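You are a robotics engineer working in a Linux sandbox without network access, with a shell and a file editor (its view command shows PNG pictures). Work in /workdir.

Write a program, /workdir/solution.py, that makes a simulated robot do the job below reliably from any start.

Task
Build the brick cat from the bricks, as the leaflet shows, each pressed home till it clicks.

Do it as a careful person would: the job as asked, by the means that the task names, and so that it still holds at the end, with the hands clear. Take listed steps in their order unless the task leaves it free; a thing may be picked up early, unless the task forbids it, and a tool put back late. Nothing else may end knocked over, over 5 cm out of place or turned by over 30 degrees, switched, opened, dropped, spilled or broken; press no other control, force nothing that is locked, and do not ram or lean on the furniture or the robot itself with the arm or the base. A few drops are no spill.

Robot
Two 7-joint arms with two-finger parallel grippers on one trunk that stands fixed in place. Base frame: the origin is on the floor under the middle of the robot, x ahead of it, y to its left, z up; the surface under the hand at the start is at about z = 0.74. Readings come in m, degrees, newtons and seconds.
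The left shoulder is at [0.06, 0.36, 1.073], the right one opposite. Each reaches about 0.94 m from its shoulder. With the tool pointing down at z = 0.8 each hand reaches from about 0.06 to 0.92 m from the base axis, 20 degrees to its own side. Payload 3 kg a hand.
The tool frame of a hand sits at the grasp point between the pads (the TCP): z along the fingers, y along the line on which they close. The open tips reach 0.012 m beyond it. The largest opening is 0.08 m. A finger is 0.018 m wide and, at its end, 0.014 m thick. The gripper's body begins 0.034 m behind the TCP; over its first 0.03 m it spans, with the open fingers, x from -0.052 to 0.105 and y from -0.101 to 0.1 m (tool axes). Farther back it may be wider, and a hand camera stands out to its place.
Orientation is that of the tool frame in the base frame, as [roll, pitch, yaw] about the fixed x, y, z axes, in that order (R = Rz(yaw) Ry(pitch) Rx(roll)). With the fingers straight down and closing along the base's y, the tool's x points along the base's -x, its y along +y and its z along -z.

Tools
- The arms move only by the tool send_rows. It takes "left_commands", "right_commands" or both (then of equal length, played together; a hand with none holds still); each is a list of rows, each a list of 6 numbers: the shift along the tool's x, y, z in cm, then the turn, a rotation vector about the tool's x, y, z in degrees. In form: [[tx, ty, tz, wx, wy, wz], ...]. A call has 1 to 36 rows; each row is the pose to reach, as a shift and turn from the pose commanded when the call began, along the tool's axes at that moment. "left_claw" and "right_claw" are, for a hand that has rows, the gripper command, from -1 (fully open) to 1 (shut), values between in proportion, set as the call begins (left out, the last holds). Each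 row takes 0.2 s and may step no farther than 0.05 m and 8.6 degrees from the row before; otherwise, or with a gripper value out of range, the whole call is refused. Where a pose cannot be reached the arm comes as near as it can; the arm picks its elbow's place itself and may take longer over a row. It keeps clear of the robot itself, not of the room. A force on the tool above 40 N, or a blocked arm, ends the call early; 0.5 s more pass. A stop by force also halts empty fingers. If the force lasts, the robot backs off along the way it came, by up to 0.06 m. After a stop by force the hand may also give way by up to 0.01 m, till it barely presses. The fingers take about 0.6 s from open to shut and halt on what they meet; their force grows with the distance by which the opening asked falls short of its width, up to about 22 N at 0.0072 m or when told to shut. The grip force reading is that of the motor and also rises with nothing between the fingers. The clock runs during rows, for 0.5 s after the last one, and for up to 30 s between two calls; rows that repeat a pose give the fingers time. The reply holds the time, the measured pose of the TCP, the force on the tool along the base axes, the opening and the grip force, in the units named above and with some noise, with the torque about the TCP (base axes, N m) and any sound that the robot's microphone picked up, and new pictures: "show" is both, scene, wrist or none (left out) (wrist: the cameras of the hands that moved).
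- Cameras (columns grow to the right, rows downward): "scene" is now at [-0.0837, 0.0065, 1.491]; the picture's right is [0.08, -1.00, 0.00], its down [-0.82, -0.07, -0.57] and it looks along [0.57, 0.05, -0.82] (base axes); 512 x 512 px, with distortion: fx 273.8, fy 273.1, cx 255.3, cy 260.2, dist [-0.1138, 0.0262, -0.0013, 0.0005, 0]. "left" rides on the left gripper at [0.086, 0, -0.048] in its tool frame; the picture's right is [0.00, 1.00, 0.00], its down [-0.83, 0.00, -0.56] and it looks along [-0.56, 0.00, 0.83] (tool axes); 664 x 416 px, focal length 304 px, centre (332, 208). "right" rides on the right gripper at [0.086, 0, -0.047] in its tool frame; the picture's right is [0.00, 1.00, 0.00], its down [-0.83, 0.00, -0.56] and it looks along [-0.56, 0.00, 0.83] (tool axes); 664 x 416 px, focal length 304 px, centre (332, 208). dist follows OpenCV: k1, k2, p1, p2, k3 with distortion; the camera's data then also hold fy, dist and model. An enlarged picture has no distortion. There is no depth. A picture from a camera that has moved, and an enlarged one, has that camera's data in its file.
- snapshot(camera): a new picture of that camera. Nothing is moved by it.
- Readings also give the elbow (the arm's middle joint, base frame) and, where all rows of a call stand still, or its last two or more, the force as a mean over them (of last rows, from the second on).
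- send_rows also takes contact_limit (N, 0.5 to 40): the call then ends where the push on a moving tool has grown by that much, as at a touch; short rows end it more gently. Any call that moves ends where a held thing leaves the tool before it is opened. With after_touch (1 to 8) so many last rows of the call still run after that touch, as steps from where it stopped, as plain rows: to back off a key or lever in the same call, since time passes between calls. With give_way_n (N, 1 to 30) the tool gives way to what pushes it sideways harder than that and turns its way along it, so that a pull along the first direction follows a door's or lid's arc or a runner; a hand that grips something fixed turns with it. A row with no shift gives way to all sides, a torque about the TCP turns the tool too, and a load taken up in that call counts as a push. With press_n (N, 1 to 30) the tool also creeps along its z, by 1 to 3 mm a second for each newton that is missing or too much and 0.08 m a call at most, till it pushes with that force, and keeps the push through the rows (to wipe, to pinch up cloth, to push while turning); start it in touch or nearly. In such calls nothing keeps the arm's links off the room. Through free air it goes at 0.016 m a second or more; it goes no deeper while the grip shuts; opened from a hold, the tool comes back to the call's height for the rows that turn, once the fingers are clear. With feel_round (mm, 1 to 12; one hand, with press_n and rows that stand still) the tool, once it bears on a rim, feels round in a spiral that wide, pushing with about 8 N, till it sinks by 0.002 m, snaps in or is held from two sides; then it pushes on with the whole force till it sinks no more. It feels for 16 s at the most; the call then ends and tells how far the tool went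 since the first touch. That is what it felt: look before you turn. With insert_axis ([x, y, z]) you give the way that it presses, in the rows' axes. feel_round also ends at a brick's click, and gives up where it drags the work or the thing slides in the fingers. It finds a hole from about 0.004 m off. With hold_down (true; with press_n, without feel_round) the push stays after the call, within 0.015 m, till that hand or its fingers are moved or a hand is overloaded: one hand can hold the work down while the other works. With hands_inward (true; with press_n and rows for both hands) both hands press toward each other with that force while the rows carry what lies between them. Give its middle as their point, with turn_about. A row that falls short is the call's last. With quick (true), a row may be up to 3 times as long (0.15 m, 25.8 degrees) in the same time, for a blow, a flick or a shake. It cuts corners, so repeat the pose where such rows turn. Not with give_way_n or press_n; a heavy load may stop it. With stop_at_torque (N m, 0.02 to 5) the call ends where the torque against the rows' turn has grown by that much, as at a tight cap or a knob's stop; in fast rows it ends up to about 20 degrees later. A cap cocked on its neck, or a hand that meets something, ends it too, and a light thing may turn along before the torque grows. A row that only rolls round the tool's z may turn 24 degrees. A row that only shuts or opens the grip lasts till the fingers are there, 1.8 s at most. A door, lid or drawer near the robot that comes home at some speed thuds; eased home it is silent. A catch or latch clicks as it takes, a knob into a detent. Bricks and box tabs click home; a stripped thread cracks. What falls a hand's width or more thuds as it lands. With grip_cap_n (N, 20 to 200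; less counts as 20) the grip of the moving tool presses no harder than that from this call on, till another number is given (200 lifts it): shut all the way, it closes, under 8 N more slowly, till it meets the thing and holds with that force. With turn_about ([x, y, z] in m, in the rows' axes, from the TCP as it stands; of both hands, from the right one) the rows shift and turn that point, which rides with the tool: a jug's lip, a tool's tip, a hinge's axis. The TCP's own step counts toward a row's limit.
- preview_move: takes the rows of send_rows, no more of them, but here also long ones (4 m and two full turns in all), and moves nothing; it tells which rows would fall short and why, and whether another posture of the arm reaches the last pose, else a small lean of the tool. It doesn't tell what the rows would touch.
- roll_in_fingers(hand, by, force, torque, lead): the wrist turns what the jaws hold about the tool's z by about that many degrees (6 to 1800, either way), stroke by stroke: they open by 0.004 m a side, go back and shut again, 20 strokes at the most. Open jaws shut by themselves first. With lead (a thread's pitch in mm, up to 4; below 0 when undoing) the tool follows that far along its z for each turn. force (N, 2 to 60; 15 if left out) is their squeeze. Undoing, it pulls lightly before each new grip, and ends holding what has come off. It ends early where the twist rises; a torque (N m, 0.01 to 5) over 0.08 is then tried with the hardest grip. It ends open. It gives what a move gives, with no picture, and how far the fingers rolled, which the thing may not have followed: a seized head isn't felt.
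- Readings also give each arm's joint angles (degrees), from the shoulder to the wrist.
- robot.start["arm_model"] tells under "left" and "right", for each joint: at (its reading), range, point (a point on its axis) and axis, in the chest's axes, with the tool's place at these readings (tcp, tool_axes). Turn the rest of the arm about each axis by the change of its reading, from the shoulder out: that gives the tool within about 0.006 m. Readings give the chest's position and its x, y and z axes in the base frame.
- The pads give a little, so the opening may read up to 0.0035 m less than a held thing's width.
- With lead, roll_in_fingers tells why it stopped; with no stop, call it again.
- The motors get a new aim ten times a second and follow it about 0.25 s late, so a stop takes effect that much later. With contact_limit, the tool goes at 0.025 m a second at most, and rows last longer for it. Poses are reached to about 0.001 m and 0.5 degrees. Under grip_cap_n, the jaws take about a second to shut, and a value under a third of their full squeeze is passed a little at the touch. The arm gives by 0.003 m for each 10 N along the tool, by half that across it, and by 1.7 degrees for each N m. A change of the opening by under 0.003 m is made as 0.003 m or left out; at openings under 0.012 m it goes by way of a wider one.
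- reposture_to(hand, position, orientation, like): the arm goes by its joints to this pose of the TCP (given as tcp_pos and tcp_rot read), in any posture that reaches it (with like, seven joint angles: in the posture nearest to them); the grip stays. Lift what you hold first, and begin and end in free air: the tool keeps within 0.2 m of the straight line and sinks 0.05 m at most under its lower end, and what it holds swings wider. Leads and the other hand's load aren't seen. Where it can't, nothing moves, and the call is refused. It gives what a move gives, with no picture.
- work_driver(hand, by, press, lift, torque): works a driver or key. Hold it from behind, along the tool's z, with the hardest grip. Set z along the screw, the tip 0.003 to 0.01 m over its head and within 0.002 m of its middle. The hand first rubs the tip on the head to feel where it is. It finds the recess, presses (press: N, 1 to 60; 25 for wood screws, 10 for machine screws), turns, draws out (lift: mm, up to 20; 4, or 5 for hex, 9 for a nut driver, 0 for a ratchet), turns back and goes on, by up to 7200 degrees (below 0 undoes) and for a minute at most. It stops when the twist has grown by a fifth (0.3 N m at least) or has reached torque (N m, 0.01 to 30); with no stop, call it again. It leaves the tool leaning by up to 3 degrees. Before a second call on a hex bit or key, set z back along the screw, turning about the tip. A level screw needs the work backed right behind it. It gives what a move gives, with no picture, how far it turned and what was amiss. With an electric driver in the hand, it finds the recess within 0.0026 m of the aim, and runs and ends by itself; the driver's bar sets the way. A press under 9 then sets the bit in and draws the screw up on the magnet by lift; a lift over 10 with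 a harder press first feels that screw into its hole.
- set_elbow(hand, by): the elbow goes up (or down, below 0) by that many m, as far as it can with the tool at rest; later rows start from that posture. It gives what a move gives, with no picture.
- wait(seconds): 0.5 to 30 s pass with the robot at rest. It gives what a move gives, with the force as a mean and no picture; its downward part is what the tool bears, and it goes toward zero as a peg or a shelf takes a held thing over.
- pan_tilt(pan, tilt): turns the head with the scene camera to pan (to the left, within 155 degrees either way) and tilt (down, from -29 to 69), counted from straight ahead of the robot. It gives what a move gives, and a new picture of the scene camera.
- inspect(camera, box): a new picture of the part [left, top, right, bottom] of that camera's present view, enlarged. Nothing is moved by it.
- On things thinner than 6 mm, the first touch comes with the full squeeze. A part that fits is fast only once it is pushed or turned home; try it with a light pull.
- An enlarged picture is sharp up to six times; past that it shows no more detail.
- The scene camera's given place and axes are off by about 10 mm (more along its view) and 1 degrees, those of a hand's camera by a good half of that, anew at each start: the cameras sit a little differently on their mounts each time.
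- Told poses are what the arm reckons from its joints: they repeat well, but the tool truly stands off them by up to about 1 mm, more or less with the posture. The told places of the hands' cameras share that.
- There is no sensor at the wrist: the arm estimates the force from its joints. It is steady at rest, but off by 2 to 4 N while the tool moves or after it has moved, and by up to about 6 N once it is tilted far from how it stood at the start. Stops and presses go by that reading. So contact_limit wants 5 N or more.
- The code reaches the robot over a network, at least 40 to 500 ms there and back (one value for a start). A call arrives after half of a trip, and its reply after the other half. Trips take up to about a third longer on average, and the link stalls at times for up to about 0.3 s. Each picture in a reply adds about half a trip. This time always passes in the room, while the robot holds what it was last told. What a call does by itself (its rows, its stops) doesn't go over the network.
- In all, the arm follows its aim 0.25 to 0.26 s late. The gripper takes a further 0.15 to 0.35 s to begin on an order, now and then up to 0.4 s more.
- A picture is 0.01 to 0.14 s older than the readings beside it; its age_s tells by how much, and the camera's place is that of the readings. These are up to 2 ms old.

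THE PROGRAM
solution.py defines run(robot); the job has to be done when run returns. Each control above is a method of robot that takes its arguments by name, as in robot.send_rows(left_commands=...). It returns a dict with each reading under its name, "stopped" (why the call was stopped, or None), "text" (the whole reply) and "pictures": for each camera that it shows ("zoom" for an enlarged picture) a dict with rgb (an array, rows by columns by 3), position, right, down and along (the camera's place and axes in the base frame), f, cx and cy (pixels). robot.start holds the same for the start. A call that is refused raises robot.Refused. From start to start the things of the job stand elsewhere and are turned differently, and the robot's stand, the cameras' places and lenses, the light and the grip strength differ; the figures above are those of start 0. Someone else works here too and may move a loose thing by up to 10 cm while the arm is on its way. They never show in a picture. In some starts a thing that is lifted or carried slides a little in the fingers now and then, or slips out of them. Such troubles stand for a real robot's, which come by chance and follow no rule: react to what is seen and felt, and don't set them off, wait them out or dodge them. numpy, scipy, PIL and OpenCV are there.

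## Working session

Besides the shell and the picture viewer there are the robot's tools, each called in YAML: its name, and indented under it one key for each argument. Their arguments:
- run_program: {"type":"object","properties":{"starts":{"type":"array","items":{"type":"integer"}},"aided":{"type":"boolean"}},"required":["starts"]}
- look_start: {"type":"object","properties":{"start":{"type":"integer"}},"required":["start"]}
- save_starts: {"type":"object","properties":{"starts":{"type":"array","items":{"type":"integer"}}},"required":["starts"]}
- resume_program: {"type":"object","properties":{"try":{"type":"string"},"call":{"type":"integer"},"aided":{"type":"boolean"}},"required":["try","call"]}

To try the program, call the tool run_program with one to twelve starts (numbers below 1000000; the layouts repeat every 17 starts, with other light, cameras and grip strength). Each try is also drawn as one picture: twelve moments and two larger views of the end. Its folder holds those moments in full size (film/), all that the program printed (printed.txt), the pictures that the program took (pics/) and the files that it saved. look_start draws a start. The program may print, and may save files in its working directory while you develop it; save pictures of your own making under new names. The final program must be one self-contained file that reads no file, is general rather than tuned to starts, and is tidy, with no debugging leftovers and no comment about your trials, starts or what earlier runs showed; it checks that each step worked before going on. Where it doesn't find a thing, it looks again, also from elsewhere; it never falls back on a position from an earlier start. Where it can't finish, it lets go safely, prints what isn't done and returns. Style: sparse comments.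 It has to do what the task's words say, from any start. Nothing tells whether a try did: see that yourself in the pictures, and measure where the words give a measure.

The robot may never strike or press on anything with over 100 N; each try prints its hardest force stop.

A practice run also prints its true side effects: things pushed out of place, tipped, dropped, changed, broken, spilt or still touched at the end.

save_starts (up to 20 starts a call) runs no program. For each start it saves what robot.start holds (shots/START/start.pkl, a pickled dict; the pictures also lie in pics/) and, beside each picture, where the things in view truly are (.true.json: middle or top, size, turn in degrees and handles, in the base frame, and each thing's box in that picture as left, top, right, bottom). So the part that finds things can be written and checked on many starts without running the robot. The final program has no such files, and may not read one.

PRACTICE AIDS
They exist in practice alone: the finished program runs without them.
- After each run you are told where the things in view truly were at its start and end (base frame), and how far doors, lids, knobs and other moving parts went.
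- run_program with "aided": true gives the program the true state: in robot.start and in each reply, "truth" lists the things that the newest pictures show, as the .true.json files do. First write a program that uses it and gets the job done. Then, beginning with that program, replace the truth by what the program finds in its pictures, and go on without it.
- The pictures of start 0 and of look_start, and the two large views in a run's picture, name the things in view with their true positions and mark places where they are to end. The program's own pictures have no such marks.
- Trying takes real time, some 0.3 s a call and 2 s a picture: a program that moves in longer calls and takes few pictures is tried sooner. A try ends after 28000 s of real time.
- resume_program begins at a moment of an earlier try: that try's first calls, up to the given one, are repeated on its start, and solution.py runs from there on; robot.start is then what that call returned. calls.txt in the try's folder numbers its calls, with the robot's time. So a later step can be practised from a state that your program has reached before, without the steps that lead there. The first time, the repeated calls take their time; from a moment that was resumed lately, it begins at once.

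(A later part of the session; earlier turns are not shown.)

View /workdir/runs/034_start508/film.png

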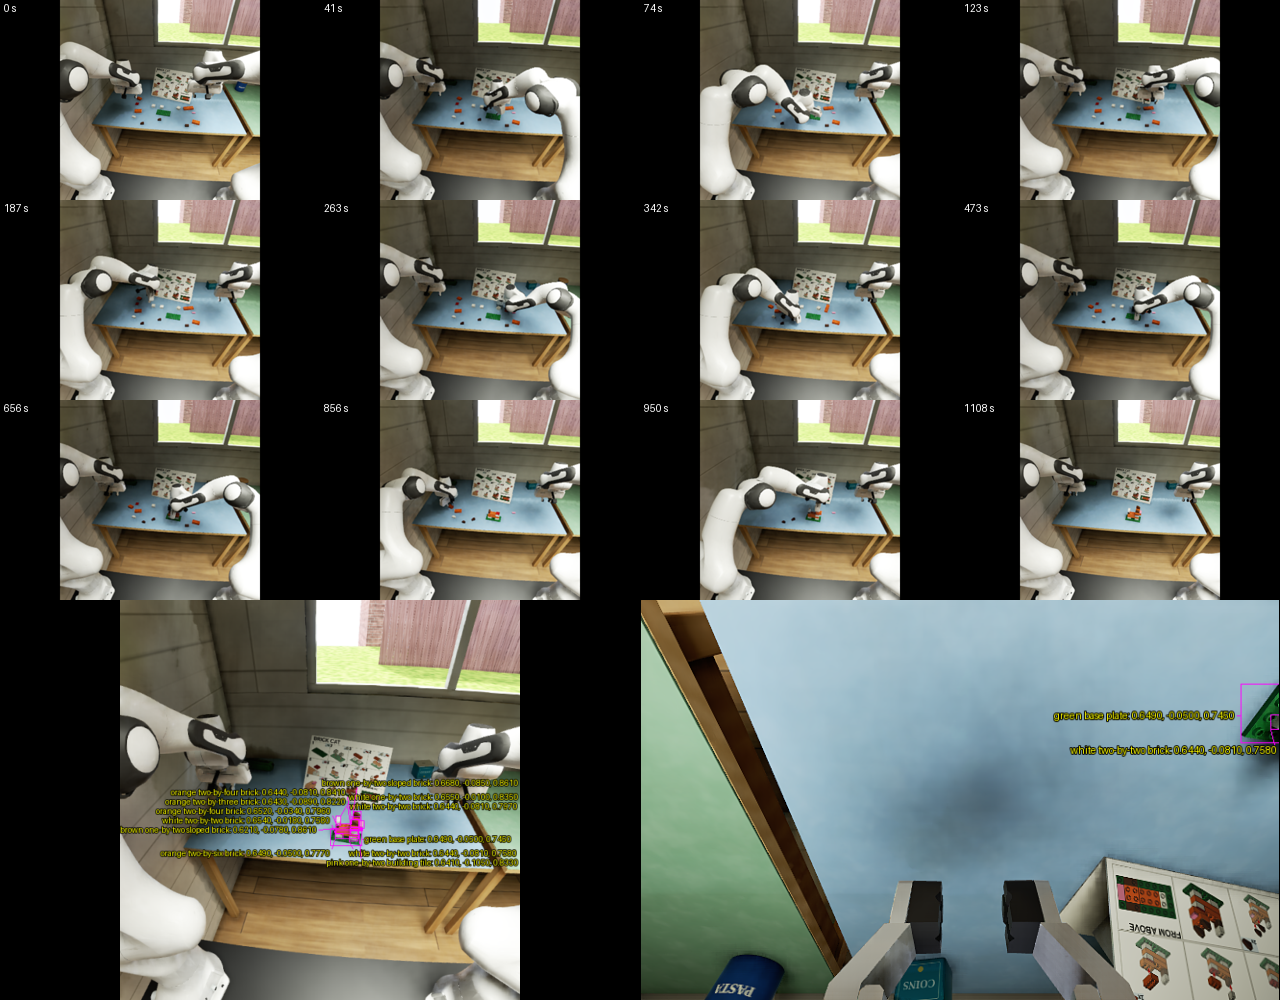

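```bash
cd /workdir && wc -l src/*.py && cat src/h_build.py
```

```text
   79 src/a_head.py
  186 src/b_parts.py
  165 src/c_view.py
  383 src/d_find.py
  149 src/e_arm.py
  262 src/f_plan.py
  217 src/g_table.py
  507 src/h_build.py
 1948 total


# ---------------------------------------------------------------- building

SIGHT_HEIGHT, HOVER_HEIGHT = 36 * MM, STUD_HEIGHT + 2.2 * MM
BASE_SHIFT = 0.042
# Where to aim in turn: at the measured place, then round it.
AIMS = [radius * MM * rotation((0, 0, 144 * i))[:, 0] for i, radius in enumerate([0] * 2 + [0.9] * 5 + [1.7] * 5)]


def studs_under(step):
    """The studs that the part of this step goes onto, in the plate's frame."""
    shape, at = CAT[step]
    built = alone(BASE) + CAT[:step]
    studs = np.array([apply(there, (*stud, other.top)) for other, there in built for stud in other.studs])
    return studs[shape.solid.distance(apply(inverse(at), studs)) < 0]


def click_force(step):
    return 4 + 2.6 * len(studs_under(step))


class Builder(Bench):
    def close_in(self, arm, piece, grip):
        """Brings the hand near a part, looking twice on the way. Returns the tool pose of the grip."""
        shape = piece.shape
        arm.tried.append(piece.pose @ grip.tool)
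        self.travel(arm, backed(piece.pose @ grip.tool, APPROACH), grip.opening)
        if piece.slot is not None:
            piece.pose = self.watch_base(arm, [arm.look()]) @ self.cat()[piece.slot][1]
        else:
            self.take_stock(arm, arm.look(), [(middle - 0.1, middle + 0.1) for middle in piece.place[:2]])
            if piece not in self.loose or piece.shape is not shape:
                raise Trouble(f"the {shape.name} is no longer where it was")
        arm.go(backed(piece.pose @ grip.tool, 0.031))
        before = piece.place
        piece.pose, score, _ = settle(arm.look(), alone(shape), piece.pose, self.things(piece))
        if score < 0.27 or norm(piece.place - before) > (2.5 if piece.upright else 4.5) * MM:
            if score < 0.27 and piece in self.loose:
                self.lose(arm, piece)
            raise Trouble(f"the {shape.name} has moved")
        if self.room(piece).clearance(piece.pose @ grip.tool, grip.opening) < 0.3 * MM:
            raise Trouble(f"there is no room for the fingers at the {shape.name}")
        return piece.pose @ grip.tool

    def lose(self, arm, piece):
        """Forgets how a part lies, so that the next survey looks for it from here."""
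        self.loose.remove(piece)
        arm.lost = piece

    def drag(self, arm, piece, grip, goal):
        way = goal[:3, 3] - piece.place
        if arm.held:
            tool = piece.pose @ grip.tool
            self.travel(arm, raised(tool, 0.025))
        else:
            tool = self.close_in(arm, piece, grip)
        self.lose(arm, piece)
        arm.lost = Piece(piece.shape, goal)
        arm.go(raised(tool, 5 * MM), step=0.005, contact_limit=8)
        arm.move(raised(tool, -6 * MM), step=MM, contact_limit=5)
        pressed = raised(arm.tool, -1.5 * MM)
        arm.move(pressed, shifted(pressed, way), step=0.005, contact_limit=15)
        arm.move(raised(arm.tool, 8 * MM), backed(raised(arm.tool, 8 * MM), 0.03), step=0.015)

    def pick(self, arm, piece, grip, lift=0.02):
        """Takes a loose part, or the cat by one of its parts."""
        tool = self.close_in(arm, piece, grip)
        if tool[2, 3] - depth(finger_solids(grip.opening), tool[:3, :3]) < self.table + 2.5 * MM:
            arm.go(raised(tool, 4 * MM), step=0.005, contact_limit=8)
            arm.move(raised(tool, -4.5 * MM), step=0.8 * MM, contact_limit=5)
            tool[2, 3] = max(arm.tool[2, 3] + MM, tool[2, 3] - 3 * MM)
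            arm.go(raised(tool, 2 * MM), tool, step=MM)
        else:
            arm.go(tool, step=0.005, contact_limit=8)
        self.grasp(arm, piece, grip)
        self.loose = [other for other in self.loose if other is not piece]
        arm.go(raised(arm.tool, lift), step=0.01)

    def grasp(self, arm, piece, grip):
        arm.set_opening(0)
        if not grip.width - 5.5 * MM < arm.opening < grip.opening - 7 * MM:
            arm.set_opening(grip.opening)
            raise Trouble(f"the fingers did not close well on the {piece.shape.name}")
        arm.taken = squared(piece.shape, inverse(arm.tool) @ piece.pose @ grip.tool @ inverse(grip.closed))
        arm.held = Piece(piece.shape, arm.taken, tone=piece.tone, slot=piece.slot)
        arm.width = max(grip.width, arm.opening)

    def hand_over(self, giver):
        """Passes a part that is held upside down to the other hand, which takes it from the top. Returns that hand."""
        taker, = (arm for arm in self.arms if arm is not giver)
        load, grip = giver.held, counter_grip(giver.held, giver.width, 2 * MM)
        if not grip:
            return giver
        self.travel(giver, meeting(giver, taker, grip) @ inverse(load.pose))
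        piece = Piece(load.shape, giver.tool @ load.pose, tone=load.tone)
        try:
            self.cross(taker, backed(piece.pose @ grip.tool, 0.06), min(grip.opening + 6 * MM, FULL_OPENING))
            taker.go(piece.pose @ grip.tool, step=0.005, contact_limit=8)
            self.grasp(taker, piece, grip)
        except Trouble:
            taker.move(backed(taker.tool, 0.06), step=0.015)
            raise
        self.let_go(giver)
        return taker

    def watch_held(self, arm):
        """Measures how the part sits in the fingers. Returns the pictures."""
        held, view = arm.held, arm.look()
        around = 1.35 * (held.shape.hull.corners - 0.01 * UP) + 0.01 * UP
        views = [view, arm.zoom(view, apply(arm.tool @ held.pose, around))]
        pose, score = find_held(views, held)
        if score < 0.25:
            raise Trouble(f"the {held.shape.name} sits badly in the fingers")
        held.pose = pose
        return views

    def watch_base(self, arm, views, deep=0):
        """Measures where the cat stands, as this arm's camera sees it."""
        blockers = self.lying() + ([(arm.held.shape, arm.tool @ arm.held.pose)] if arm.held else [])
        pose = search(views[0], self.cat(), self.base, blockers, ((5, 1, 3, 1),), deep)
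        pose, score = refine(views, self.cat(), pose, blockers, (3, 3, 2, 0.02, 0.02, 2))
        if score < 0.33:
            raise Trouble("the cat is not where it was")
        self.base = flat(*pose[:2, 3], self.table, yaw_of(pose))
        return pose

    def set_down(self, arm, tool):
        """Lowers what the hand holds to the table and lets go."""
        self.travel(arm, raised(tool, 0.035))
        if arm.move(raised(tool, 6 * MM), step=0.005, contact_limit=6):
            arm.touch_down(raised(tool, -3 * MM))
        piece = Piece(arm.held.shape, tool @ arm.held.pose, tone=arm.held.tone)
        if piece.upright:
            piece.pose = flat(*piece.place[:2], self.table, yaw_of(piece.pose))
            self.loose.append(piece)
        else:
            arm.lost = piece
        self.let_go(arm)

    def let_go(self, arm):
        arm.set_opening(min(arm.width + RELEASE, FULL_OPENING))
        arm.held = None
        arm.move(backed(arm.tool, 0.04), step=0.015)

    def way_in(self, at):
        """The sideways gap to keep on the way down, from a part that stands right beside the new one."""
        shape = CAT[self.done][0]
        for other, there in CAT[:self.done]:
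            if abs(there[2, 3] - at[2, 3]) < MM and Room(0, [(other, there)]).gap(shape, at) < 2 * MM:
                return self.base[:3, :3] @ (at - there)[:3, 3] * 2 * MM / norm((at - there)[:3, 3])
        return np.zeros(3)

    def sight(self, arm, at):
        """The tool pose at which the held part would be home."""
        seen = self.watch_base(arm, self.watch_held(arm))
        home = seen @ at @ inverse(arm.held.pose)
        # One camera judges depth poorly; unless the part has slid, the heights known from taking it are better.
        ray = arm.tool[:3, :3] @ (arm.held.pose - arm.mount)[:3, 3]
        moved = arm.tool[:3, :3] @ (arm.held.pose - arm.taken)[:3, 3]
        trust = 0.75 * np.exp(-(norm(np.cross(moved, ray)) / norm(ray) / (0.9 * MM)) ** 2)
        return shifted(home, -trust * np.clip(seen[2, 3] - self.table - moved[2], -2 * MM, 2 * MM) * ray / ray[2])

    def caught(self, arm, home):
        """Lifts the held part a little. If the cat hangs on it, it has found its studs and is pressed home."""
        touch = arm.tool
        arm.go(raised(touch, 7 * MM), step=0.003, hold=2)
        view = arm.look()
        with contextlib.suppress(Trouble):
            if self.watch_base(arm, [view], deep=9)[2, 3] - self.table < 2.5 * MM:
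                return False
        arm.move(touch, step=0.002, contact_limit=6)
        self.press(arm, home)
        return True

    def attach(self, arm, at):
        """Lines the held part up over its studs and presses it home."""
        shape = arm.held.shape
        self.travel(arm, raised(self.base @ at @ inverse(arm.held.pose), SIGHT_HEIGHT))
        home = self.sight(arm, at)
        if arm.slack(home) < -2 * MM or self.room().clearance(home, arm.width + RELEASE) < -0.5 * MM:
            raise Trouble(f"the {shape.name} cannot be set on as it is held")
        aside = shifted(home, self.way_in(at))
        arm.go(raised(aside, 0.03), hold=0)
        arm.go(raised(aside, HOVER_HEIGHT + 3 * MM), step=0.005, contact_limit=8)
        for aim in AIMS:
            arm.hover(shifted(home, aim + HOVER_HEIGHT * UP))
            if self.seat(arm, home) or self.caught(arm, home):
                return
            home = self.sight(arm, at)
        raise Trouble(f"the {shape.name} does not go onto its studs")

    def seat(self, arm, home):
        """Lets the part find its studs under a light push and presses it on. Returns whether it is on."""
        def height():
            return arm.tool[2, 3] - home[2, 3]

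        before = arm.clicks
        arm.push(LIGHT_PUSH)
        for radius in MM * np.array([0] * bool(height() < 3.4 * MM) + [1.2, 2.2]):
            if radius:
                arm.feel(radius)
            arm.push(6.5)
            # Small parts stand out over the cat's neck, which a hard push beside the studs would prise open.
            if arm.clicks <= before and (height() < 2.8 * MM or len(studs_under(self.done)) > 2):
                self.press(arm, home)
            if arm.clicks > before or height() < 2 * MM:
                return True
            arm.push(LIGHT_PUSH)
        return False

    def press(self, arm, home):
        """Presses fully; a part that sinks without a click is pressed harder and rocked."""
        before, force, touch = arm.clicks, click_force(self.done), arm.tool[2, 3]
        arm.push(force, slant=0.2)
        if arm.clicks <= before and arm.tool[2, 3] < max(touch - MM, home[2, 3] + 2.6 * MM):
            arm.push(min(1.2 * force, 30), slant=0.2)
            if arm.clicks <= before:
                arm.rock(force)

    def is_on(self, arm):
        """Whether the hand's camera shows the newest part in its place."""
        view, (shape, at) = arm.look(), self.cat()[-1]
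        try:
            there = self.watch_base(arm, [view]) @ at
        except Trouble:
            return False
        others = self.things(Piece(shape, there, slot=self.done))
        pose, score = refine([view], alone(shape), there, others, (1, 1, 0.3, 0.3, 0.3, 1))
        return score > 0.35 and norm((pose - there)[:3, 3]) < 1.5 * MM

    def open_joints(self):
        return self.done - sum(arm.clicks for arm in self.arms)

    def firm_up(self):
        """Presses on the cat's topmost parts with shut fingers, the newest first, while a joint is heard to be open."""
        for step in range(self.done)[::-1]:
            shape, at = CAT[step]
            middle = apply(at, (*shape.studs[0], 0)) if shape.sloped else studs_under(step).mean(axis=0)
            spot, room, choices = np.r_[middle[:2], at[2, 3] + shape.top + TIP], self.room(), []
            shifts = spread_of((4, 4), (4, 4), (0, 1))
            for arm, heading, shift in itertools.product(self.arms, range(0, 360, 90), shifts):
                tool = self.base @ frame(spot + shift * MM, tool_axes(heading))
                choices.append((strain(arm, room, raised(tool, 5 * MM), 0) + norm(shift), arm, tool))
            cost, arm, tool = min(choices, key=lambda choice: choice[0])
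            if self.open_joints() > 0 and cost < np.inf:
                planned = self.base
                self.travel(arm, raised(tool, 0.05), 0)
                tool = self.watch_base(arm, [arm.look()]) @ inverse(planned) @ tool
                arm.go(raised(tool, 6 * MM), step=0.005, contact_limit=8)
                arm.push(6.5)
                arm.push(min(1.2 * click_force(step), 30), slant=0.2)
                arm.push(LIGHT_PUSH)
                arm.go(raised(arm.tool, 0.03), step=0.015)

    def next_piece(self, shape, among):
        """Of like parts the one nearest to the cat goes first, before the cat can get in its way."""
        return min((piece for piece in among if piece.shape is shape), default=None,
                   key=lambda piece: norm(piece.place - self.base[:3, 3]))

    def plan_step(self, piece, step, base, others):
        things = self.fixtures(base, step) + [(other.shape, other.pose) for other in others if other is not piece]
        goals = turns_of(piece.shape, base @ CAT[step][1])
        return plan_move(self.arms, piece, goals, Room(self.table, things)) if piece.upright else None

    def free_spots(self, shape, near, base, but=None, gap=0.027):
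        """Poses on the table, nearest first, that are well clear of everything and in easy reach."""
        room = Room(self.table, self.things(but) + self.fixtures(base, len(CAT)))
        places = [np.array([x, side * y]) for x in np.arange(0.58, 0.79, 0.02) for y in np.arange(0.12, 0.37, 0.02)
                  for side in SIDE.values()]
        for place in sorted(places, key=lambda place: norm(place - near[:2, 3])):
            for turn in (0, 30, -30, 60, -60, 90):
                spot = flat(*place, self.table, yaw_of(near) + turn)
                if room.gap(shape, spot) > gap:
                    yield spot

    def good_spots(self, piece, step, base):
        """Free spots from which the part can go straight onto the cat."""
        others = [other for other in self.loose if other is not piece]
        return (spot for spot in self.free_spots(piece.shape, piece.pose, base, piece)
                if (onward := self.plan_step(Piece(piece.shape, spot), step, base, others)) and onward.cost < 9)

    def open_places(self, piece):
        """Places with room for a leaning hand, well within the table, the most open first."""
        things = self.things(piece)
        tall = Room(self.table, self.fixtures()).points[::5, :2]
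        low = Room(self.table, things).points[::5, :2]
        places = [np.array([x, side * y]) for x in np.arange(0.62, 0.73, 0.025) for y in np.arange(0.1, 0.33, 0.025)
                  for side in SIDE.values()]

        def openness(place):
            to_low, to_tall = (np.linalg.norm(points - place, axis=1).min() for points in (low, tall))
            return min(to_low, to_tall - 0.04, 0.11) - 0.05 * norm(place - piece.place[:2])

        return sorted(places, key=openness, reverse=True)[:30:2]

    def bring_out(self, piece, step, base, cat_first):
        """Makes a part easier to take: by carrying or turning it, by sliding it, or by moving the cat."""
        room, places = self.room(piece), self.open_places(piece)
        if piece.upright:
            spots = list(itertools.islice(self.good_spots(piece, step, base), 0, 60, 3))
            plan = plan_move(self.arms, piece, spots, room, slanted=True)
        else:
            plan = plan_turn(self.arms, piece, places, room)
        beside_cat = BASE.solid.distance(apply(inverse(self.base), piece.middle) * (1, 1, 0)) > 0
        slide = not plan and beside_cat and plan_drag(self.arms, piece, places, room)
        if plan:
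            self.pick(plan.arm, piece, plan.grip)
            if plan.goal is None:
                arm = self.hand_over(plan.arm)
                self.set_down(arm, self.way_down(arm))
            else:
                self.set_down(plan.arm, plan.goal @ inverse(plan.arm.held.pose) if piece.upright else plan.goal)
        elif beside_cat and (cat_first or not slide) and self.shift_cat(self.sites_away_from(piece)):
            self.lose(self.arms[0], piece)
        elif slide:
            self.drag(slide.arm, piece, slide.grip, slide.goal)
        elif not (beside_cat and self.rake(piece, places)):
            raise Trouble(f"the {piece.shape.name} cannot be reached")
        self.survey()

    def rake(self, piece, places):
        """Draws a part that no finger gets to nearer with a long brick, or lays one ready. Returns whether it did."""
        bricks = [other for other in self.loose if other is not piece and other.upright and other.shape.size[0] > 0.06]
        bricks.sort(key=lambda brick: norm(brick.place - piece.place))
        for brick, arm in itertools.product(bricks, self.arms):
            room, spots = self.room(brick), [brick.pose, *self.free_spots(brick.shape, brick.pose, self.base, brick)]
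            for grip in rake_grips(brick.shape):
                slide = plan_drag([arm], piece, places, self.room(piece), Piece(brick.shape, inverse(grip.tool)))
                ready = slide and [spot for spot in spots
                                   if strain_to_take(arm, room, spot @ grip.tool, grip.opening) < np.inf]
                if ready and ready[0] is brick.pose:
                    self.pick(arm, brick, grip)
                    self.drag(arm, piece, slide.grip, slide.goal)
                    self.watch_held(arm)
                    self.set_down(arm, brick.pose @ inverse(arm.held.pose))
                    return True
                if ready and (plan := plan_move(self.arms, brick, ready[:60:3], room)):
                    self.pick(plan.arm, brick, plan.grip)
                    self.set_down(plan.arm, plan.goal @ inverse(plan.arm.held.pose))
                    return True
        return False

    def sites_away_from(self, piece):
        """Places for the cat that leave more room round the part and can be got to in a straight line, best first."""
        def room_left(site):
            along, aside, _ = apply(inverse(site), piece.middle)
            return min(np.hypot(max(abs(along) - 3 * PITCH, 0), aside), 0.14) - 0.2 * norm((site - self.base)[:2, 3])

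        def is_clear(site):
            way = [shifted(self.base, share * (site - self.base)[:3, 3]) for share in np.linspace(0.15, 1, 7)]
            return all(room.gap(BASE, at) > min(room.gap(BASE, self.base) - MM, 5 * MM) for room in rooms for at in way)

        rooms = [Room(self.table, [thing]) for thing in self.things()[len(self.cat()):]]
        sites = [shifted(self.base, shift) for shift in spread_of((0.09, 0.015), (0.09, 0.015), (0, 1))]
        sites = [site for site in sites if site[0, 3] > 0.59 and self.reach_over(site) > -10 * MM and
                 room_left(site) > room_left(self.base) + 8 * MM]
        return itertools.islice(filter(is_clear, sorted(sites, key=room_left, reverse=True)), 8)

    def reach_over(self, base):
        """How much farther both arms could stretch over any part of a cat that stands there."""
        tools = [frame(apply(base, at[:3, 3]) + 0.018 * UP, tool_axes(0)) for _, at in CAT]
        return min(arm.slack(tool) for arm in self.arms for tool in tools)

    def building_site(self):
        """Where the plate should lie for both hands to reach all of the cat: here, or a little nearer."""
        if self.reach_over(self.base) > (-10 if self.done else 11) * MM:
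            return self.base
        shifts = sorted(spread_of((BASE_SHIFT, 0.007), (BASE_SHIFT, 0.007), (0, 1)), key=norm)
        sites = [shifted(self.base, shift) for shift in shifts if norm(shift) <= BASE_SHIFT]
        return max(sites, key=lambda site: min(self.reach_over(site), 0.022))

    def in_the_way(self, site):
        """The first part that has fallen over, lies out of reach, or would be cut off by the cat; with its step."""
        left, steps = list(self.loose), []
        for step in range(self.done, len(CAT)):
            if piece := self.next_piece(CAT[step][0], left):
                steps.append((piece, step, list(left)))
                left.remove(piece)
        plate = Room(self.table, [(BASE, site)])
        for piece, step, others in sorted(steps, key=lambda entry: entry[0].upright):
            crowded = site is not self.base and plate.gap(piece.shape, piece.pose) < 8 * MM
            if crowded or not self.plan_step(piece, step, site, others):
                return piece, step
        return None

    def shift_cat(self, sites):
        """Moves the cat to the first of the sites that it can, by its plate or else by a firmly joined part."""
        slots = [0] + [step + 1 for step in range(self.done)[::-1] if len(studs_under(step)) > 2]
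        for site, slot in itertools.product(sites, slots):
            shape, at = self.cat()[slot]
            handle = Piece(shape, self.base @ at, slot=slot)
            if plan := plan_move(self.arms, handle, [site @ at], self.room(handle), slanted=not self.done):
                arm = plan.arm
                self.pick(arm, handle, plan.grip, lift=3 * MM)
                arm.go(raised(site @ at @ inverse(arm.held.pose), 2 * MM), step=0.004, contact_limit=8)
                arm.touch_down(raised(arm.tool, -4 * MM))
                self.base = site
                self.let_go(arm)
                self.watch_base(arm, [arm.look()])
                return True
        return False

    def prepare(self):
        """Clears the way for all remaining steps."""
        for attempt in range(12):
            site = self.building_site()
            if not (blocked := self.in_the_way(site)):
                if site is not self.base:
                    self.shift_cat([site])
                return
            self.bring_out(*blocked, site, cat_first=attempt % 3 == 2)

    def add_next(self):
        shape = CAT[self.done][0]
        if not (piece := self.next_piece(shape, self.loose)):
            raise Trouble(f"the {shape.name} is not to be seen")
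        if not (plan := self.plan_step(piece, self.done, self.base, self.loose)):
            raise Trouble(f"the {shape.name} cannot be taken as it lies")
        arm, at, open_before = plan.arm, inverse(self.base) @ plan.goal, self.open_joints()
        on_its_studs = piece.matches(Piece(shape, raised(plan.goal, 2 * MM)))
        self.pick(arm, piece, plan.grip, lift=0 if on_its_studs else 0.02)
        if not (on_its_studs and self.caught(arm, self.base @ at @ inverse(arm.held.pose))):
            self.attach(arm, at)
        arm.push(LIGHT_PUSH)
        self.let_go(arm)
        self.done += 1
        if not self.is_on(arm) and self.open_joints() > open_before:
            self.done -= 1
            arm.lost = Piece(shape, arm.tool)
            raise Trouble(f"the {shape.name} did not stay in its place")
        arm.tried.clear()
        if self.open_joints() > max(0, open_before):
            self.firm_up()

    def free_hands(self):
        """Lifts the hands off the work and puts whatever they still hold back on the table."""
        for arm in self.arms:
            if arm.held and arm.held.slot is not None:
                self.let_go(arm)
            if arm.tool[2, 3] < self.table + 0.17:
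                arm.move(raised(arm.tool, 0.035), step=0.015)
            if arm.held:
                self.set_down(arm, self.way_down(arm))

    def way_down(self, arm):
        """The tool pose at which to put down what the hand holds."""
        piece, room = Piece(arm.held.shape, arm.tool @ arm.held.pose), self.room()
        step = self.done + self.wanted().index(piece.shape)
        spots = itertools.chain(self.good_spots(piece, step, self.base),
                                self.free_spots(piece.shape, piece.pose, self.base))
        for spot in spots if arm.held.pose[2, 2] < -0.85 else ():
            if strain(arm, room, spot @ inverse(arm.held.pose), arm.width + RELEASE) < 3:
                return spot @ inverse(arm.held.pose)
        if (tool := plan_release(arm, arm.held, self.open_places(piece), room, arm.tool)) is None:
            raise Trouble(f"there is no room to put down the {piece.shape.name}")
        return tool

    def find_cat(self):
        for _, view in self.lookouts():
            if (pose := find_base(view, self.cat(), self.table, self.lying(), last=self.base)) is not None:
                pose, _ = refine([view], self.cat(), pose, self.lying(), (2, 2, 0.5, 0.02, 0.02, 2))
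                self.base = flat(*pose[:2, 3], self.table, yaw_of(pose))
                return
        raise Trouble("the cat is not to be seen")

    def work(self):
        if not self.calibrated:
            self.get_bearings()
        else:
            self.free_hands()
            self.find_cat()
        self.survey()
        self.prepare()
        while self.done < len(CAT):
            self.add_next()
        if self.open_joints() > 0:
            self.firm_up()

    def withdraw(self):
        self.free_hands()
        for arm in self.arms:
            self.go_home(arm)


def run(robot):
    builder = Builder(robot)

    def works(action):
        try:
            action()
        except (Trouble, robot.Refused, ValueError) as trouble:
            print(f"With {builder.done} of {len(CAT)} parts on: {trouble}.")
            return False
        return True

    setbacks = []
    while setbacks.count(builder.done) < 8 and not works(builder.work):
        setbacks.append(builder.done)
    if not any(works(builder.withdraw) for _ in range(3)):
        print("Not done: the hands could not be cleared.")
    if builder.done < len(CAT):
        print("Not done: still to be put on are " + ", ".join(shape.name for shape in builder.wanted()) + ".")
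    elif builder.open_joints() > 0:
        print("Not done: all parts are on, but not all were heard to click.")
    else:
        print("The cat is built.")
```

```bash
cd /workdir && cat src/a_head.py src/e_arm.py src/f_plan.py
```

```text
"""Builds the brick cat of the leaflet with two arms and their hand cameras."""
import contextlib
import functools
import itertools
from dataclasses import dataclass

import cv2
import numpy as np
from scipy.ndimage import gaussian_filter
from scipy.optimize import least_squares
from scipy.spatial import ConvexHull
from scipy.spatial.transform import Rotation

MM = 1e-3
UP = np.array([0.0, 0.0, 1.0])
SIDE = {"left": 1, "right": -1}


# ---------------------------------------------------------------- frames

def rotation(vector):
    """Rotation matrix of a rotation vector in degrees."""
    return cv2.Rodrigues(np.radians(np.asarray(vector, float)))[0]


def turn_of(matrix):
    return Rotation.from_matrix(matrix[:3, :3]).as_rotvec(degrees=True)


def frame(place=(0, 0, 0), axes=np.eye(3)):
    out = np.eye(4)
    out[:3, :3], out[:3, 3] = axes, place
    return out


def flat(x, y, z, yaw=0.0):
    return frame((x, y, z), rotation((0, 0, yaw)))


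def nudge(step):
    """Frame of a shift in mm and a turn in degrees."""
    return frame(np.asarray(step[:3]) * MM, rotation(step[3:]))


def inverse(pose):
    return frame(-pose[:3, :3].T @ pose[:3, 3], pose[:3, :3].T)


def apply(pose, points):
    return np.asarray(points) @ pose[:3, :3].T + pose[:3, 3]


def shifted(pose, by):
    return frame(pose[:3, 3] + by, pose[:3, :3])


def raised(pose, height):
    return shifted(pose, height * UP)


def backed(tool, distance):
    return tool @ frame((0, 0, -distance))


def yaw_of(pose):
    return float(np.degrees(np.arctan2(pose[1, 0], pose[0, 0])))


def wrap(angle, period=360.0):
    return (angle + period / 2) % period - period / 2


def norm(vector):
    return float(np.linalg.norm(vector))


def tool_axes(heading, lean=0.0):
    """Fingers down, the camera looking toward the heading; a lean swings the tips that way."""
    return rotation((0, 0, heading)) @ rotation((0, -lean, 0)) @ np.diag([-1.0, 1.0, -1.0])


# ---------------------------------------------------------------- arms

class Trouble(Exception):
    """A step went otherwise than planned."""


ARM_SPAN, WRIST_OFFSET, WRIST_LENGTH, WRIST_TURN = 0.712, 0.088, 0.207, 156
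FULL_OPENING = 0.08
LIGHT_PUSH = 3.2
HOME_JOINTS = [0, 10, 0, 115, 0, 55, 0]


class Arm:
    def __init__(self, robot, name):
        self.robot, self.name, self.side = robot, name, SIDE[name]
        self.shoulder = np.array(robot.start["chest position"]) + (0.06, 0.36 * self.side, 0)
        self.home = frame((0.63, 0.42 * self.side, 0.99), tool_axes(0))
        self.clicks = 0
        self.read(robot.start)
        self.mount = inverse(self.tool) @ told_camera(robot.snapshot(camera=name)["pictures"][name])
        self.held = self.taken = self.lost = None
        self.width = 0.0
        self.tried = []

    def read(self, reply):
        axes = Rotation.from_euler("xyz", reply[f"{self.name}_tcp_rot"], degrees=True).as_matrix()
        self.tool = frame(reply[f"{self.name}_tcp_pos"], axes)
        self.opening = reply[f"{self.name}_opening"]
        self.wound = np.abs(reply[f"{self.name}_joint angles"])[[0, 2]].max() > 75
        return self.listen(reply)

    def listen(self, reply):
        """Counts the joints that have clicked, less those that have popped open again."""
        sounds = str(reply.get("heard", ""))
        self.clicks += sounds.count("click") - sounds.count("pop")
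        return reply

    def bearing(self, place):
        return np.degrees(np.arctan2(*(place - self.shoulder)[1::-1]))

    def coordinates(self, pose):
        """Place, tilt and heading, the heading counted so that the wrist never winds past its stop."""
        axis = np.cross(-UP, pose[:3, 2])
        tilt = axis * np.degrees(np.arctan2(norm(axis), -pose[2, 2])) / max(norm(axis), 1e-12)
        middle = self.bearing(pose[:3, 3]) - 45 * self.side
        heading = yaw_of(rotation(-tilt) @ pose[:3, :3] @ tool_axes(0))
        return np.r_[pose[:3, 3], tilt[:2], middle + wrap(heading - middle)]

    def between(self, start, end, step=0.04, turn=8.0):
        a, b = self.coordinates(start), self.coordinates(end)
        count = max(1, int(np.ceil(max(norm((b - a)[:3]) / step, norm((b - a)[3:]) / turn))))
        return [frame(c[:3], rotation((c[3], c[4], 0)) @ tool_axes(c[5])) for c in np.linspace(a, b, count + 1)[1:]]

    def twist(self, pose):
        """How far the wrist is turned from the middle of its range."""
        return self.coordinates(pose)[5] - self.bearing(pose[:3, 3]) + 45 * self.side

    def slack(self, pose):
        """How much farther the arm could stretch at this pose; below zero if the pose is out of reach."""
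        if abs(self.twist(pose)) > WRIST_TURN:
            return -1.0
        shoulder = apply(inverse(pose), self.shoulder)
        return ARM_SPAN - np.hypot(norm(shoulder[:2]) - WRIST_OFFSET, shoulder[2] + WRIST_LENGTH)

    def send(self, rows, opening=None, **options):
        if opening is not None:
            options[f"{self.name}_claw"] = float(np.clip(1 - 2 * opening / FULL_OPENING, -1, 1))
        rows = [[float(value) for value in row] for row in rows]
        reply = self.read(self.robot.send_rows(**{f"{self.name}_commands": rows}, **options))
        if self.held and self.opening < 0.6 * self.width:
            self.held, self.lost = None, Piece(self.held.shape, self.tool)
            raise Trouble(f"the {self.lost.shape.name} slipped out of the fingers")
        return reply

    def move(self, *way, step=0.04, hold=1, **options):
        """Goes through the poses in straight legs. Returns whether it was not stopped."""
        poses = [pose for leg in itertools.pairwise((self.tool, *way)) for pose in self.between(*leg, step)]
        for first in range(0, len(poses), 32):
            steps = inverse(self.tool) @ np.array(poses[first:first + 32])
            rows = [np.r_[100 * pose[:3, 3], turn_of(pose)] for pose in steps]
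            if self.send(rows + rows[-1:] * hold, **options)["stopped"]:
                return False
        return True

    def go(self, *way, **options):
        if not self.move(*way, **options) or norm((self.tool - way[-1])[:3, 3]) > 6 * MM:
            raise Trouble(f"the {self.name} hand was held up on its way")

    def unwind(self):
        """Brings a shoulder that has wound toward its stops back to the usual posture."""
        with contextlib.suppress(self.robot.Refused):
            self.read(self.robot.reposture_to(hand=self.name, position=self.home[:3, 3].tolist(),
                                              orientation=[180, 0, 180], like=HOME_JOINTS))

    def hover(self, pose):
        """Comes down to a pose close by, and once more if it lands too far aside."""
        for _ in range(2):
            stopped = not self.move(raised(pose, 3 * MM), pose, step=0.003, hold=2, contact_limit=6)
            if stopped or np.abs(self.tool - pose)[:2, 3].max() < 0.7 * MM:
                return

    def touch_down(self, lowest):
        """Sinks until it touches, and eases off: fingers that bear on the table would jam as they open."""
        self.move(lowest, step=0.8 * MM, contact_limit=5)
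        self.move(raised(self.tool, 1.5 * MM))

    def push(self, force, slant=0.0, rows=np.zeros((8, 6))):
        """Presses down. The arm gives outward under load, so a hard push is slanted inward."""
        way = self.tool[:3, :3].T @ rotation((0, 0, self.bearing(self.tool[:3, 3]))) @ (-slant, 0, -1)
        self.send(rows, press_n=force, insert_axis=(way / norm(way)).tolist())

    def feel(self, radius):
        """Slides round a circle, too lightly to drag what lies below."""
        angles = np.linspace(0, 2.25 * np.pi, round(14 * radius / MM))
        rows = np.zeros((len(angles) + 4, 6))
        rows[2:-2, :2] = 100 * radius * np.c_[np.cos(angles), np.sin(angles)]
        self.push(LIGHT_PUSH, rows=rows)

    def rock(self, force):
        """Tilts the held part a little each way while pressing, until it clicks."""
        before, last = self.clicks, np.zeros(2)
        for tilt in np.array([(0.6, 0), (-0.6, 0), (0, 1), (0, -1), (1.2, 0), (-1.2, 0), (0, 0)]):
            self.send([np.r_[0, 0, 0, tilt - last, 0]] * 4, press_n=force, turn_about=self.held.place.tolist())
            last = tilt
            if self.clicks > before:
                return

    def set_opening(self, opening):
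        self.send(np.zeros((3, 6)), opening)

    def look(self):
        picture = self.listen(self.robot.snapshot(camera=self.name))["pictures"][self.name]
        return View(picture, self.tool, self.mount, self.opening)

    def zoom(self, view, points):
        """An enlarged picture of the part of the present view that shows these points."""
        pixels = np.clip(view.project(points), 0, view.size)
        low, high = pixels.min(axis=0), pixels.max(axis=0)
        half = view.size * np.clip(((high - low) / view.size).max(), 0.17, 1) / 2
        middle = np.clip((low + high) / 2, half, view.size - half)
        reply = self.robot.inspect(camera=self.name, box=[round(edge) for edge in np.r_[middle - half, middle + half]])
        return View(self.listen(reply)["pictures"]["zoom"], self.tool, self.mount, self.opening)

    def facing(self, point, heading, lean, distance):
        """The tool pose that has the point in the middle of the picture."""
        axes = tool_axes(heading, lean)
        return frame(point - axes @ apply(self.mount, (0, 0, distance)), axes)


# ---------------------------------------------------------------- planning grips

GAPE, RELEASE, APPROACH = 10 * MM, 6 * MM, 85 * MM
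MEETING_PLACE = (0.64, 0, 1.0)
LEANS = (-60, -52, -44, -34, -22, -10, 0, 10, 16, 21, 34, 46)


class Room:
    """What stands on the table, as points for a hand to keep clear of. Things are (shape, pose)."""

    def __init__(self, table, things):
        self.table = table
        self.points = np.vstack([np.zeros((0, 3))] + [apply(at, shape.skin) for shape, at in things])

    def near(self, pose, radius):
        return apply(inverse(pose), self.points[((self.points[:, :2] - pose[:2, 3]) ** 2).sum(axis=1) < radius ** 2])

    def body_gap(self, tool):
        points = self.near(tool, 0.2)
        over_table = tool[2, 3] - depth(HAND, tool[:3, :3]) - self.table
        return min(over_table, *(solid.distance(points).min(initial=1) for solid in HAND))

    def clearance(self, tool, opening, load=None):
        """The gap round the fingers and their load; the hand's body is given 5 mm more."""
        points = self.near(tool, 0.11)
        points = points[np.abs(points).max(axis=1) < 0.08]
        gaps = [solid.distance(points).min(initial=1) for solid in finger_solids(opening)]
        if load:
            gaps.append(load.shape.hull.distance(apply(inverse(load.pose), points)).min(initial=1))
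        return min(self.body_gap(tool) - 5 * MM, *gaps)

    def gap(self, shape, pose):
        return shape.hull.distance(self.near(pose, 0.13)).min(initial=1)


@dataclass(eq=False)
class Grip:
    """The tool's pose in a part's frame before the fingers close, and once the part has turned to fit them."""
    tool: np.ndarray
    closed: np.ndarray
    width: float
    opening: float
    cost: float


def make_grip(shape, heading, offset, tips, pitch=0, roll=0, twist=0):
    along, across = shape.size[:2][::-1 if heading % 180 else 1]
    opening = (across + GAPE + FINGER_WIDTH * np.sin(np.radians(abs(twist)))) / np.cos(np.radians(twist))
    axes = tool_axes(twist, pitch) @ rotation((roll, 0, 0))
    below = depth(finger_solids(min(opening, FULL_OPENING)), axes)
    place = (offset - 5 * MM * np.cos(np.radians(heading)) * shape.sloped, 0, tips + below)
    tool, closed = (flat(0, 0, 0, heading) @ frame(place, each) for each in (axes, tool_axes(0, pitch)))
    pads = apply(tool, [(0, side * across / 2, TIP) for side in (-1, 1)])[:, 2].max()
    on_face = abs(place[0]) <= along / 2 - 3 * MM - abs(twist) * 0.3 * MM and pads < 0.8 * shape.height
    if opening > FULL_OPENING or not on_face:
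        return None
    slant = 0.3 * abs(pitch) + 0.8 * abs(roll) + 0.3 * abs(twist)
    return Grip(tool, closed, across, opening, abs(offset) / (4 * MM) + tips / (5 * MM) + across / 0.05 + slant)


@functools.cache
def grips(shape, slanted=False):
    """The ways to hold a part, best first. Slanted ones reach farther but only serve to shift it."""
    headings = (0, 180) if shape.sloped else (0, 90, 180, 270)
    tips = (1 * MM,) if shape.height < BRICK else (3 * MM,) if slanted else (3 * MM, 8 * MM)
    offsets = MM * (spread_of((48, 6 if shape.size[0] < 0.05 else 12)) if slanted else spread_of((8, 4)))[:, 0]
    slants = [(0, -8, 8, -15, 15, -22, -28), (0, -7, 7, -13, 13), (0, -20, 20, -42, 42)] * slanted
    made = (make_grip(shape, *choice) for choice in itertools.product(headings, offsets, tips, *slants))
    return sorted(filter(None, made), key=lambda grip: grip.cost)


def strain(arm, room, tool, opening):
    """How awkward a pose is for the arm: infinite if it is out of reach or the hand would touch something."""
    slack = arm.slack(tool)
    outward = tool[:3, 2] @ rotation((0, 0, arm.bearing(tool[:3, 3])))[:, 0]
    wrist = tool[2, 3] - WRIST_LENGTH * tool[2, 2] - WRIST_OFFSET * outward - room.table
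    if slack < 0 or wrist < 0.1 or (gap := room.clearance(tool, opening)) < 1.2 * MM:
        return np.inf
    off_side = max(0, -arm.side * tool[1, 3]) / 0.05
    return 4 * max(0, 1 - slack / 0.025) + 6 * max(0, 1 - gap / (5 * MM)) + off_side


def strain_to_take(arm, room, tool, opening):
    """As strain, with the way to the pose; a grip that has come to nothing before counts as awkward."""
    cost = strain(arm, room, tool, opening)
    if cost == np.inf or arm.slack(backed(tool, APPROACH)) < 0 or room.clearance(backed(tool, 0.04), opening) < 2 * MM:
        return np.inf
    return cost + 8 * sum(norm((tool - other)[:3, 3]) < 0.015 and norm(turn_of(inverse(tool) @ other)) < 20
                          for other in arm.tried)


@dataclass(eq=False)
class Plan:
    cost: float
    arm: Arm
    grip: Grip
    goal: np.ndarray


def plan_move(arms, piece, goals, room, slanted=False):
    """The best hand, grip and goal for taking a piece to one of the goals; or None."""
    best = Plan(np.inf, None, None, None)
    for grip, arm in itertools.product(grips(piece.shape, slanted), arms):
        if grip.cost >= best.cost:
            break
        pick = piece.pose @ grip.tool
        cost = grip.cost + strain_to_take(arm, room, pick, grip.opening)
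        for goal in goals if cost < best.cost else ():
            put = goal @ grip.closed
            swing = abs(arm.coordinates(put)[5] - arm.coordinates(pick)[5]) / 120
            total = cost + swing + norm((put - pick)[:3, 3]) / 0.2 + strain(arm, room, put, grip.width + RELEASE)
            if total < best.cost:
                best = Plan(total, arm, grip, goal)
    return best if best.arm else None


def depth(solids, axes):
    """How far below its origin a body reaches when it is turned to these axes."""
    return -min((solid.corners @ axes[2]).min() for solid in solids)


def squared(shape, held):
    """A part's pose in the tool frame once the jaws have centred it and turned it to lie flat against them."""
    across = held[:3, np.abs(held[1, :3]).argmax()]
    axes = Rotation.align_vectors([(0, np.sign(across[1]), 0)], [across])[0].as_matrix() @ held[:3, :3]
    return frame(apply(held, shape.middle) * (1, 0, 1) - axes @ shape.middle, axes)


def odd_grips(piece, table):
    """The ways to take a fallen part, across any of its axes that lies about level."""
    shape, middle = piece.shape, piece.middle
    for axis, width in enumerate(np.r_[shape.size[:2], shape.top]):
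        across, through = piece.pose[:3, axis], (width / 2 - MM) * np.eye(3)[axis]
        opening = np.ptp(shape.hull.corners @ piece.pose[:2, :3].T @ across[:2]) / norm(across[:2] + 1e-9) + 1.4 * GAPE
        if abs(across[2]) > 0.45 or opening > FULL_OPENING:
            continue
        faces = shape.middle + MM * np.insert(spread_of((48, 2), (48, 2)), axis, 0, axis=1)
        body = shape.hull if axis == 2 else shape.solid
        faces = apply(piece.pose, faces[np.maximum(body.distance(faces + through), body.distance(faces - through)) < 0])
        heading = np.degrees(np.arctan2(across[1], across[0]))
        for turn, lean, along, rise in itertools.product((90, -90), LEANS[2:], range(-24, 25, 6), range(0, 25, 4)):
            axes = tool_axes(heading + turn, lean)
            place = middle + MM * along * rotation((0, 0, heading + turn))[:, 0]
            place[2] = max(place[2], table + MM + depth(finger_solids(opening), axes)) + rise * MM
            tool = frame(place, axes)
            pad = (np.abs(apply(inverse(tool), faces)[:, ::2] - (0, 2.5 * MM)) < 9 * MM).all(axis=1).sum()
            if pad >= 7 and Room(table, [(shape, piece.pose)]).body_gap(tool) > 5 * MM:
                cost = 40 / pad + abs(along) / 8 + abs(lean) / 40 + 6 * abs(across[2]) + 3 * (axis == 2)
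                yield Grip(*[inverse(piece.pose) @ tool] * 2, width, opening, cost)


def best_release(load):
    """The lean and height of the tool from which its load best comes to rest upright, and how poor that is."""
    def release(lean):
        tool = tool_axes(0, lean)
        axes = tool @ load.pose[:3, :3]
        touch = depth([load.shape.hull], axes) - tool[2] @ load.place
        height = max(touch, depth(HAND, tool) + 8 * MM, depth(finger_solids(FULL_OPENING), tool) + MM)
        # Set down gently, a part settles on the face below its middle; the farther it falls, the more chance decides.
        gentleness = np.exp((touch - height) / (4 * MM))
        odds = np.abs(axes[2] / np.r_[load.shape.size[:2], load.shape.top]) ** (1 + 11 * gentleness)
        # A part too long for the jaws cannot be rolled from its side, but has to be stood on its end first.
        from_side = 1 if load.shape.size[0] + GAPE < FULL_OPENING else 2.25
        turns_left = odds @ (1.25, from_side, 2.25 * (axes[2, 2] < 0)) / odds.sum()
        return 20 * turns_left - 3 * axes[2, 2] + (height - touch) / (8 * MM) + abs(lean) / 40, lean, height

    return min(map(release, LEANS))


def plan_release(arm, load, places, room, start):
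    """The tool pose at which to let go of a load that is not upright, or None."""
    def cost(tool):
        swing = norm((arm.coordinates(tool) - arm.coordinates(start))[3:])
        return strain(arm, room, tool, FULL_OPENING) + swing / 100

    _, lean, height = best_release(load)
    for place in places:
        tools = [frame((*place, room.table + height), tool_axes(heading, lean)) for heading in range(0, 360, 30)]
        if cost(best := min(tools, key=cost)) < 4:
            return best
    return None


def counter_grip(load, width, gap):
    """The other hand's best grip from the top on a part that one hand holds from below; or None."""
    if load.pose[2, 2] < 0.9:
        return None
    edges = [edge for solid in finger_solids(width) for edge in solid.edges()]
    hand = Room(-np.inf, [])
    hand.points = apply(inverse(load.pose), outline(edges, spacing=3 * MM)[0])
    return next((grip for grip in grips(load.shape) if hand.clearance(grip.tool, grip.width) > gap), None)


def meeting(giver, taker, grip):
    """The pose in the air at which the part suits both wrists best for passing it over."""
    def awkwardness(pose):
        tools = {giver: pose @ inverse(giver.held.pose), taker: pose @ grip.tool}
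        return sum(arm.twist(tool) ** 2 + 1e4 * tool[2, 2] for arm, tool in tools.items())

    return min((frame(MEETING_PLACE, rotation((90 * giver.side, 0, 0)) @ rotation((0, 0, turn)))
                for turn in range(0, 360, 15)), key=awkwardness)


def plan_turn(arms, piece, places, room):
    """The best hand and grip for a fallen part, with the pose at which to let go unless it is handed over; or None."""
    options = []
    for grip in odd_grips(piece, room.table):
        load = Piece(piece.shape, squared(piece.shape, inverse(grip.tool)))
        passed = counter_grip(load, grip.width, 5 * MM)
        onward = 10 * (1 - load.pose[2, 2]) if passed else best_release(load)[0]
        options.append((grip.cost + onward, grip, load, passed))
    best = Plan(np.inf, None, None, None)
    for (least, grip, load, passed), arm in itertools.product(sorted(options, key=lambda option: option[0]), arms):
        pick = piece.pose @ grip.tool
        if least < best.cost and (cost := least + strain_to_take(arm, room, pick, grip.opening)) < best.cost:
            tool = None if passed else plan_release(arm, load, places, room, pick)
            if passed or tool is not None:
                best = Plan(cost, arm, grip, tool)
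    return best if best.arm else None


def touches(arm, piece, room, load):
    """The tool poses, with their costs, at which the shut fingers or else their load bear on a part from above."""
    skin = apply(piece.pose, piece.shape.skin)
    top = skin[skin[:, 2] > skin[:, 2].max() - 2 * MM]
    along = 0.35 * piece.pose[:3, 0] * np.ptp(top @ piece.pose[:3, 0])
    nearest = 0.8 * (min(top, key=lambda point: norm(point - arm.shoulder)) - top.mean(axis=0))
    tips = apply(load.pose, load.shape.solid.corners) if load else np.vstack([tip.corners for tip in finger_solids(0)])
    for heading, lean, roll in itertools.product(range(0, 360, 20), (0, 21, -22, -33, -44, -60), (0, 14, -14, 28, -28)):
        axes = tool_axes(heading, lean) @ rotation((roll, 0, 0))
        tip = tips[tips @ axes[2] < (tips @ axes[2]).min() + 0.5 * MM].mean(axis=0)
        for cost, offset in ((0, 0), (1.4, along), (1.4, -along), (4, nearest)):
            tool = frame(top.mean(axis=0) + offset - axes @ tip, axes)
            cost += abs(lean) / 20 + abs(roll) / 8 + strain_to_take(arm, room, tool, 0)
            if cost < np.inf and (not load or room.clearance(tool, load.shape.size[1], load) > 2 * MM):
                yield cost, arm, tool


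def plan_drag(arms, piece, places, room, load=None):
    """The best hand, touch and final pose for sliding a part toward the places; or None."""
    choices = sorted((touch for arm in arms for touch in touches(arm, piece, room, load)), key=lambda touch: touch[0])
    least = min(room.gap(piece.shape, piece.pose) - MM, 3 * MM)
    ways = [0.05 * rotation((0, 0, heading))[:, 0] for heading in range(0, 360, 20)]
    for way in sorted(ways, key=lambda way: min(norm((piece.place + way)[:2] - place) for place in places))[:10]:
        steps = np.outer((0.15, 0.4, 0.7, 1), way)
        if all(room.gap(piece.shape, shifted(piece.pose, step)) > least for step in steps):
            for cost, arm, tool in choices:
                if all(strain(arm, room, shifted(tool, step), 0) < np.inf for step in steps):
                    return Plan(cost, arm, Grip(*[inverse(piece.pose) @ tool] * 2, 0, 0, 0), shifted(piece.pose, way))
    return None


def rake_grips(shape):
    """Grips at the very end of a long brick, which then stands out ahead of the leaning hand."""
    choices = itertools.product((-44, -36, -28), (0, 180))
    return [make_grip(shape, heading, shape.size[0] / 2 - 10 * MM, 3 * MM, pitch) for pitch, heading in choices]


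def turns_of(shape, pose):
    return [pose @ flat(0, 0, 0, turn) for turn in range(0, 360, shape.period)]
```

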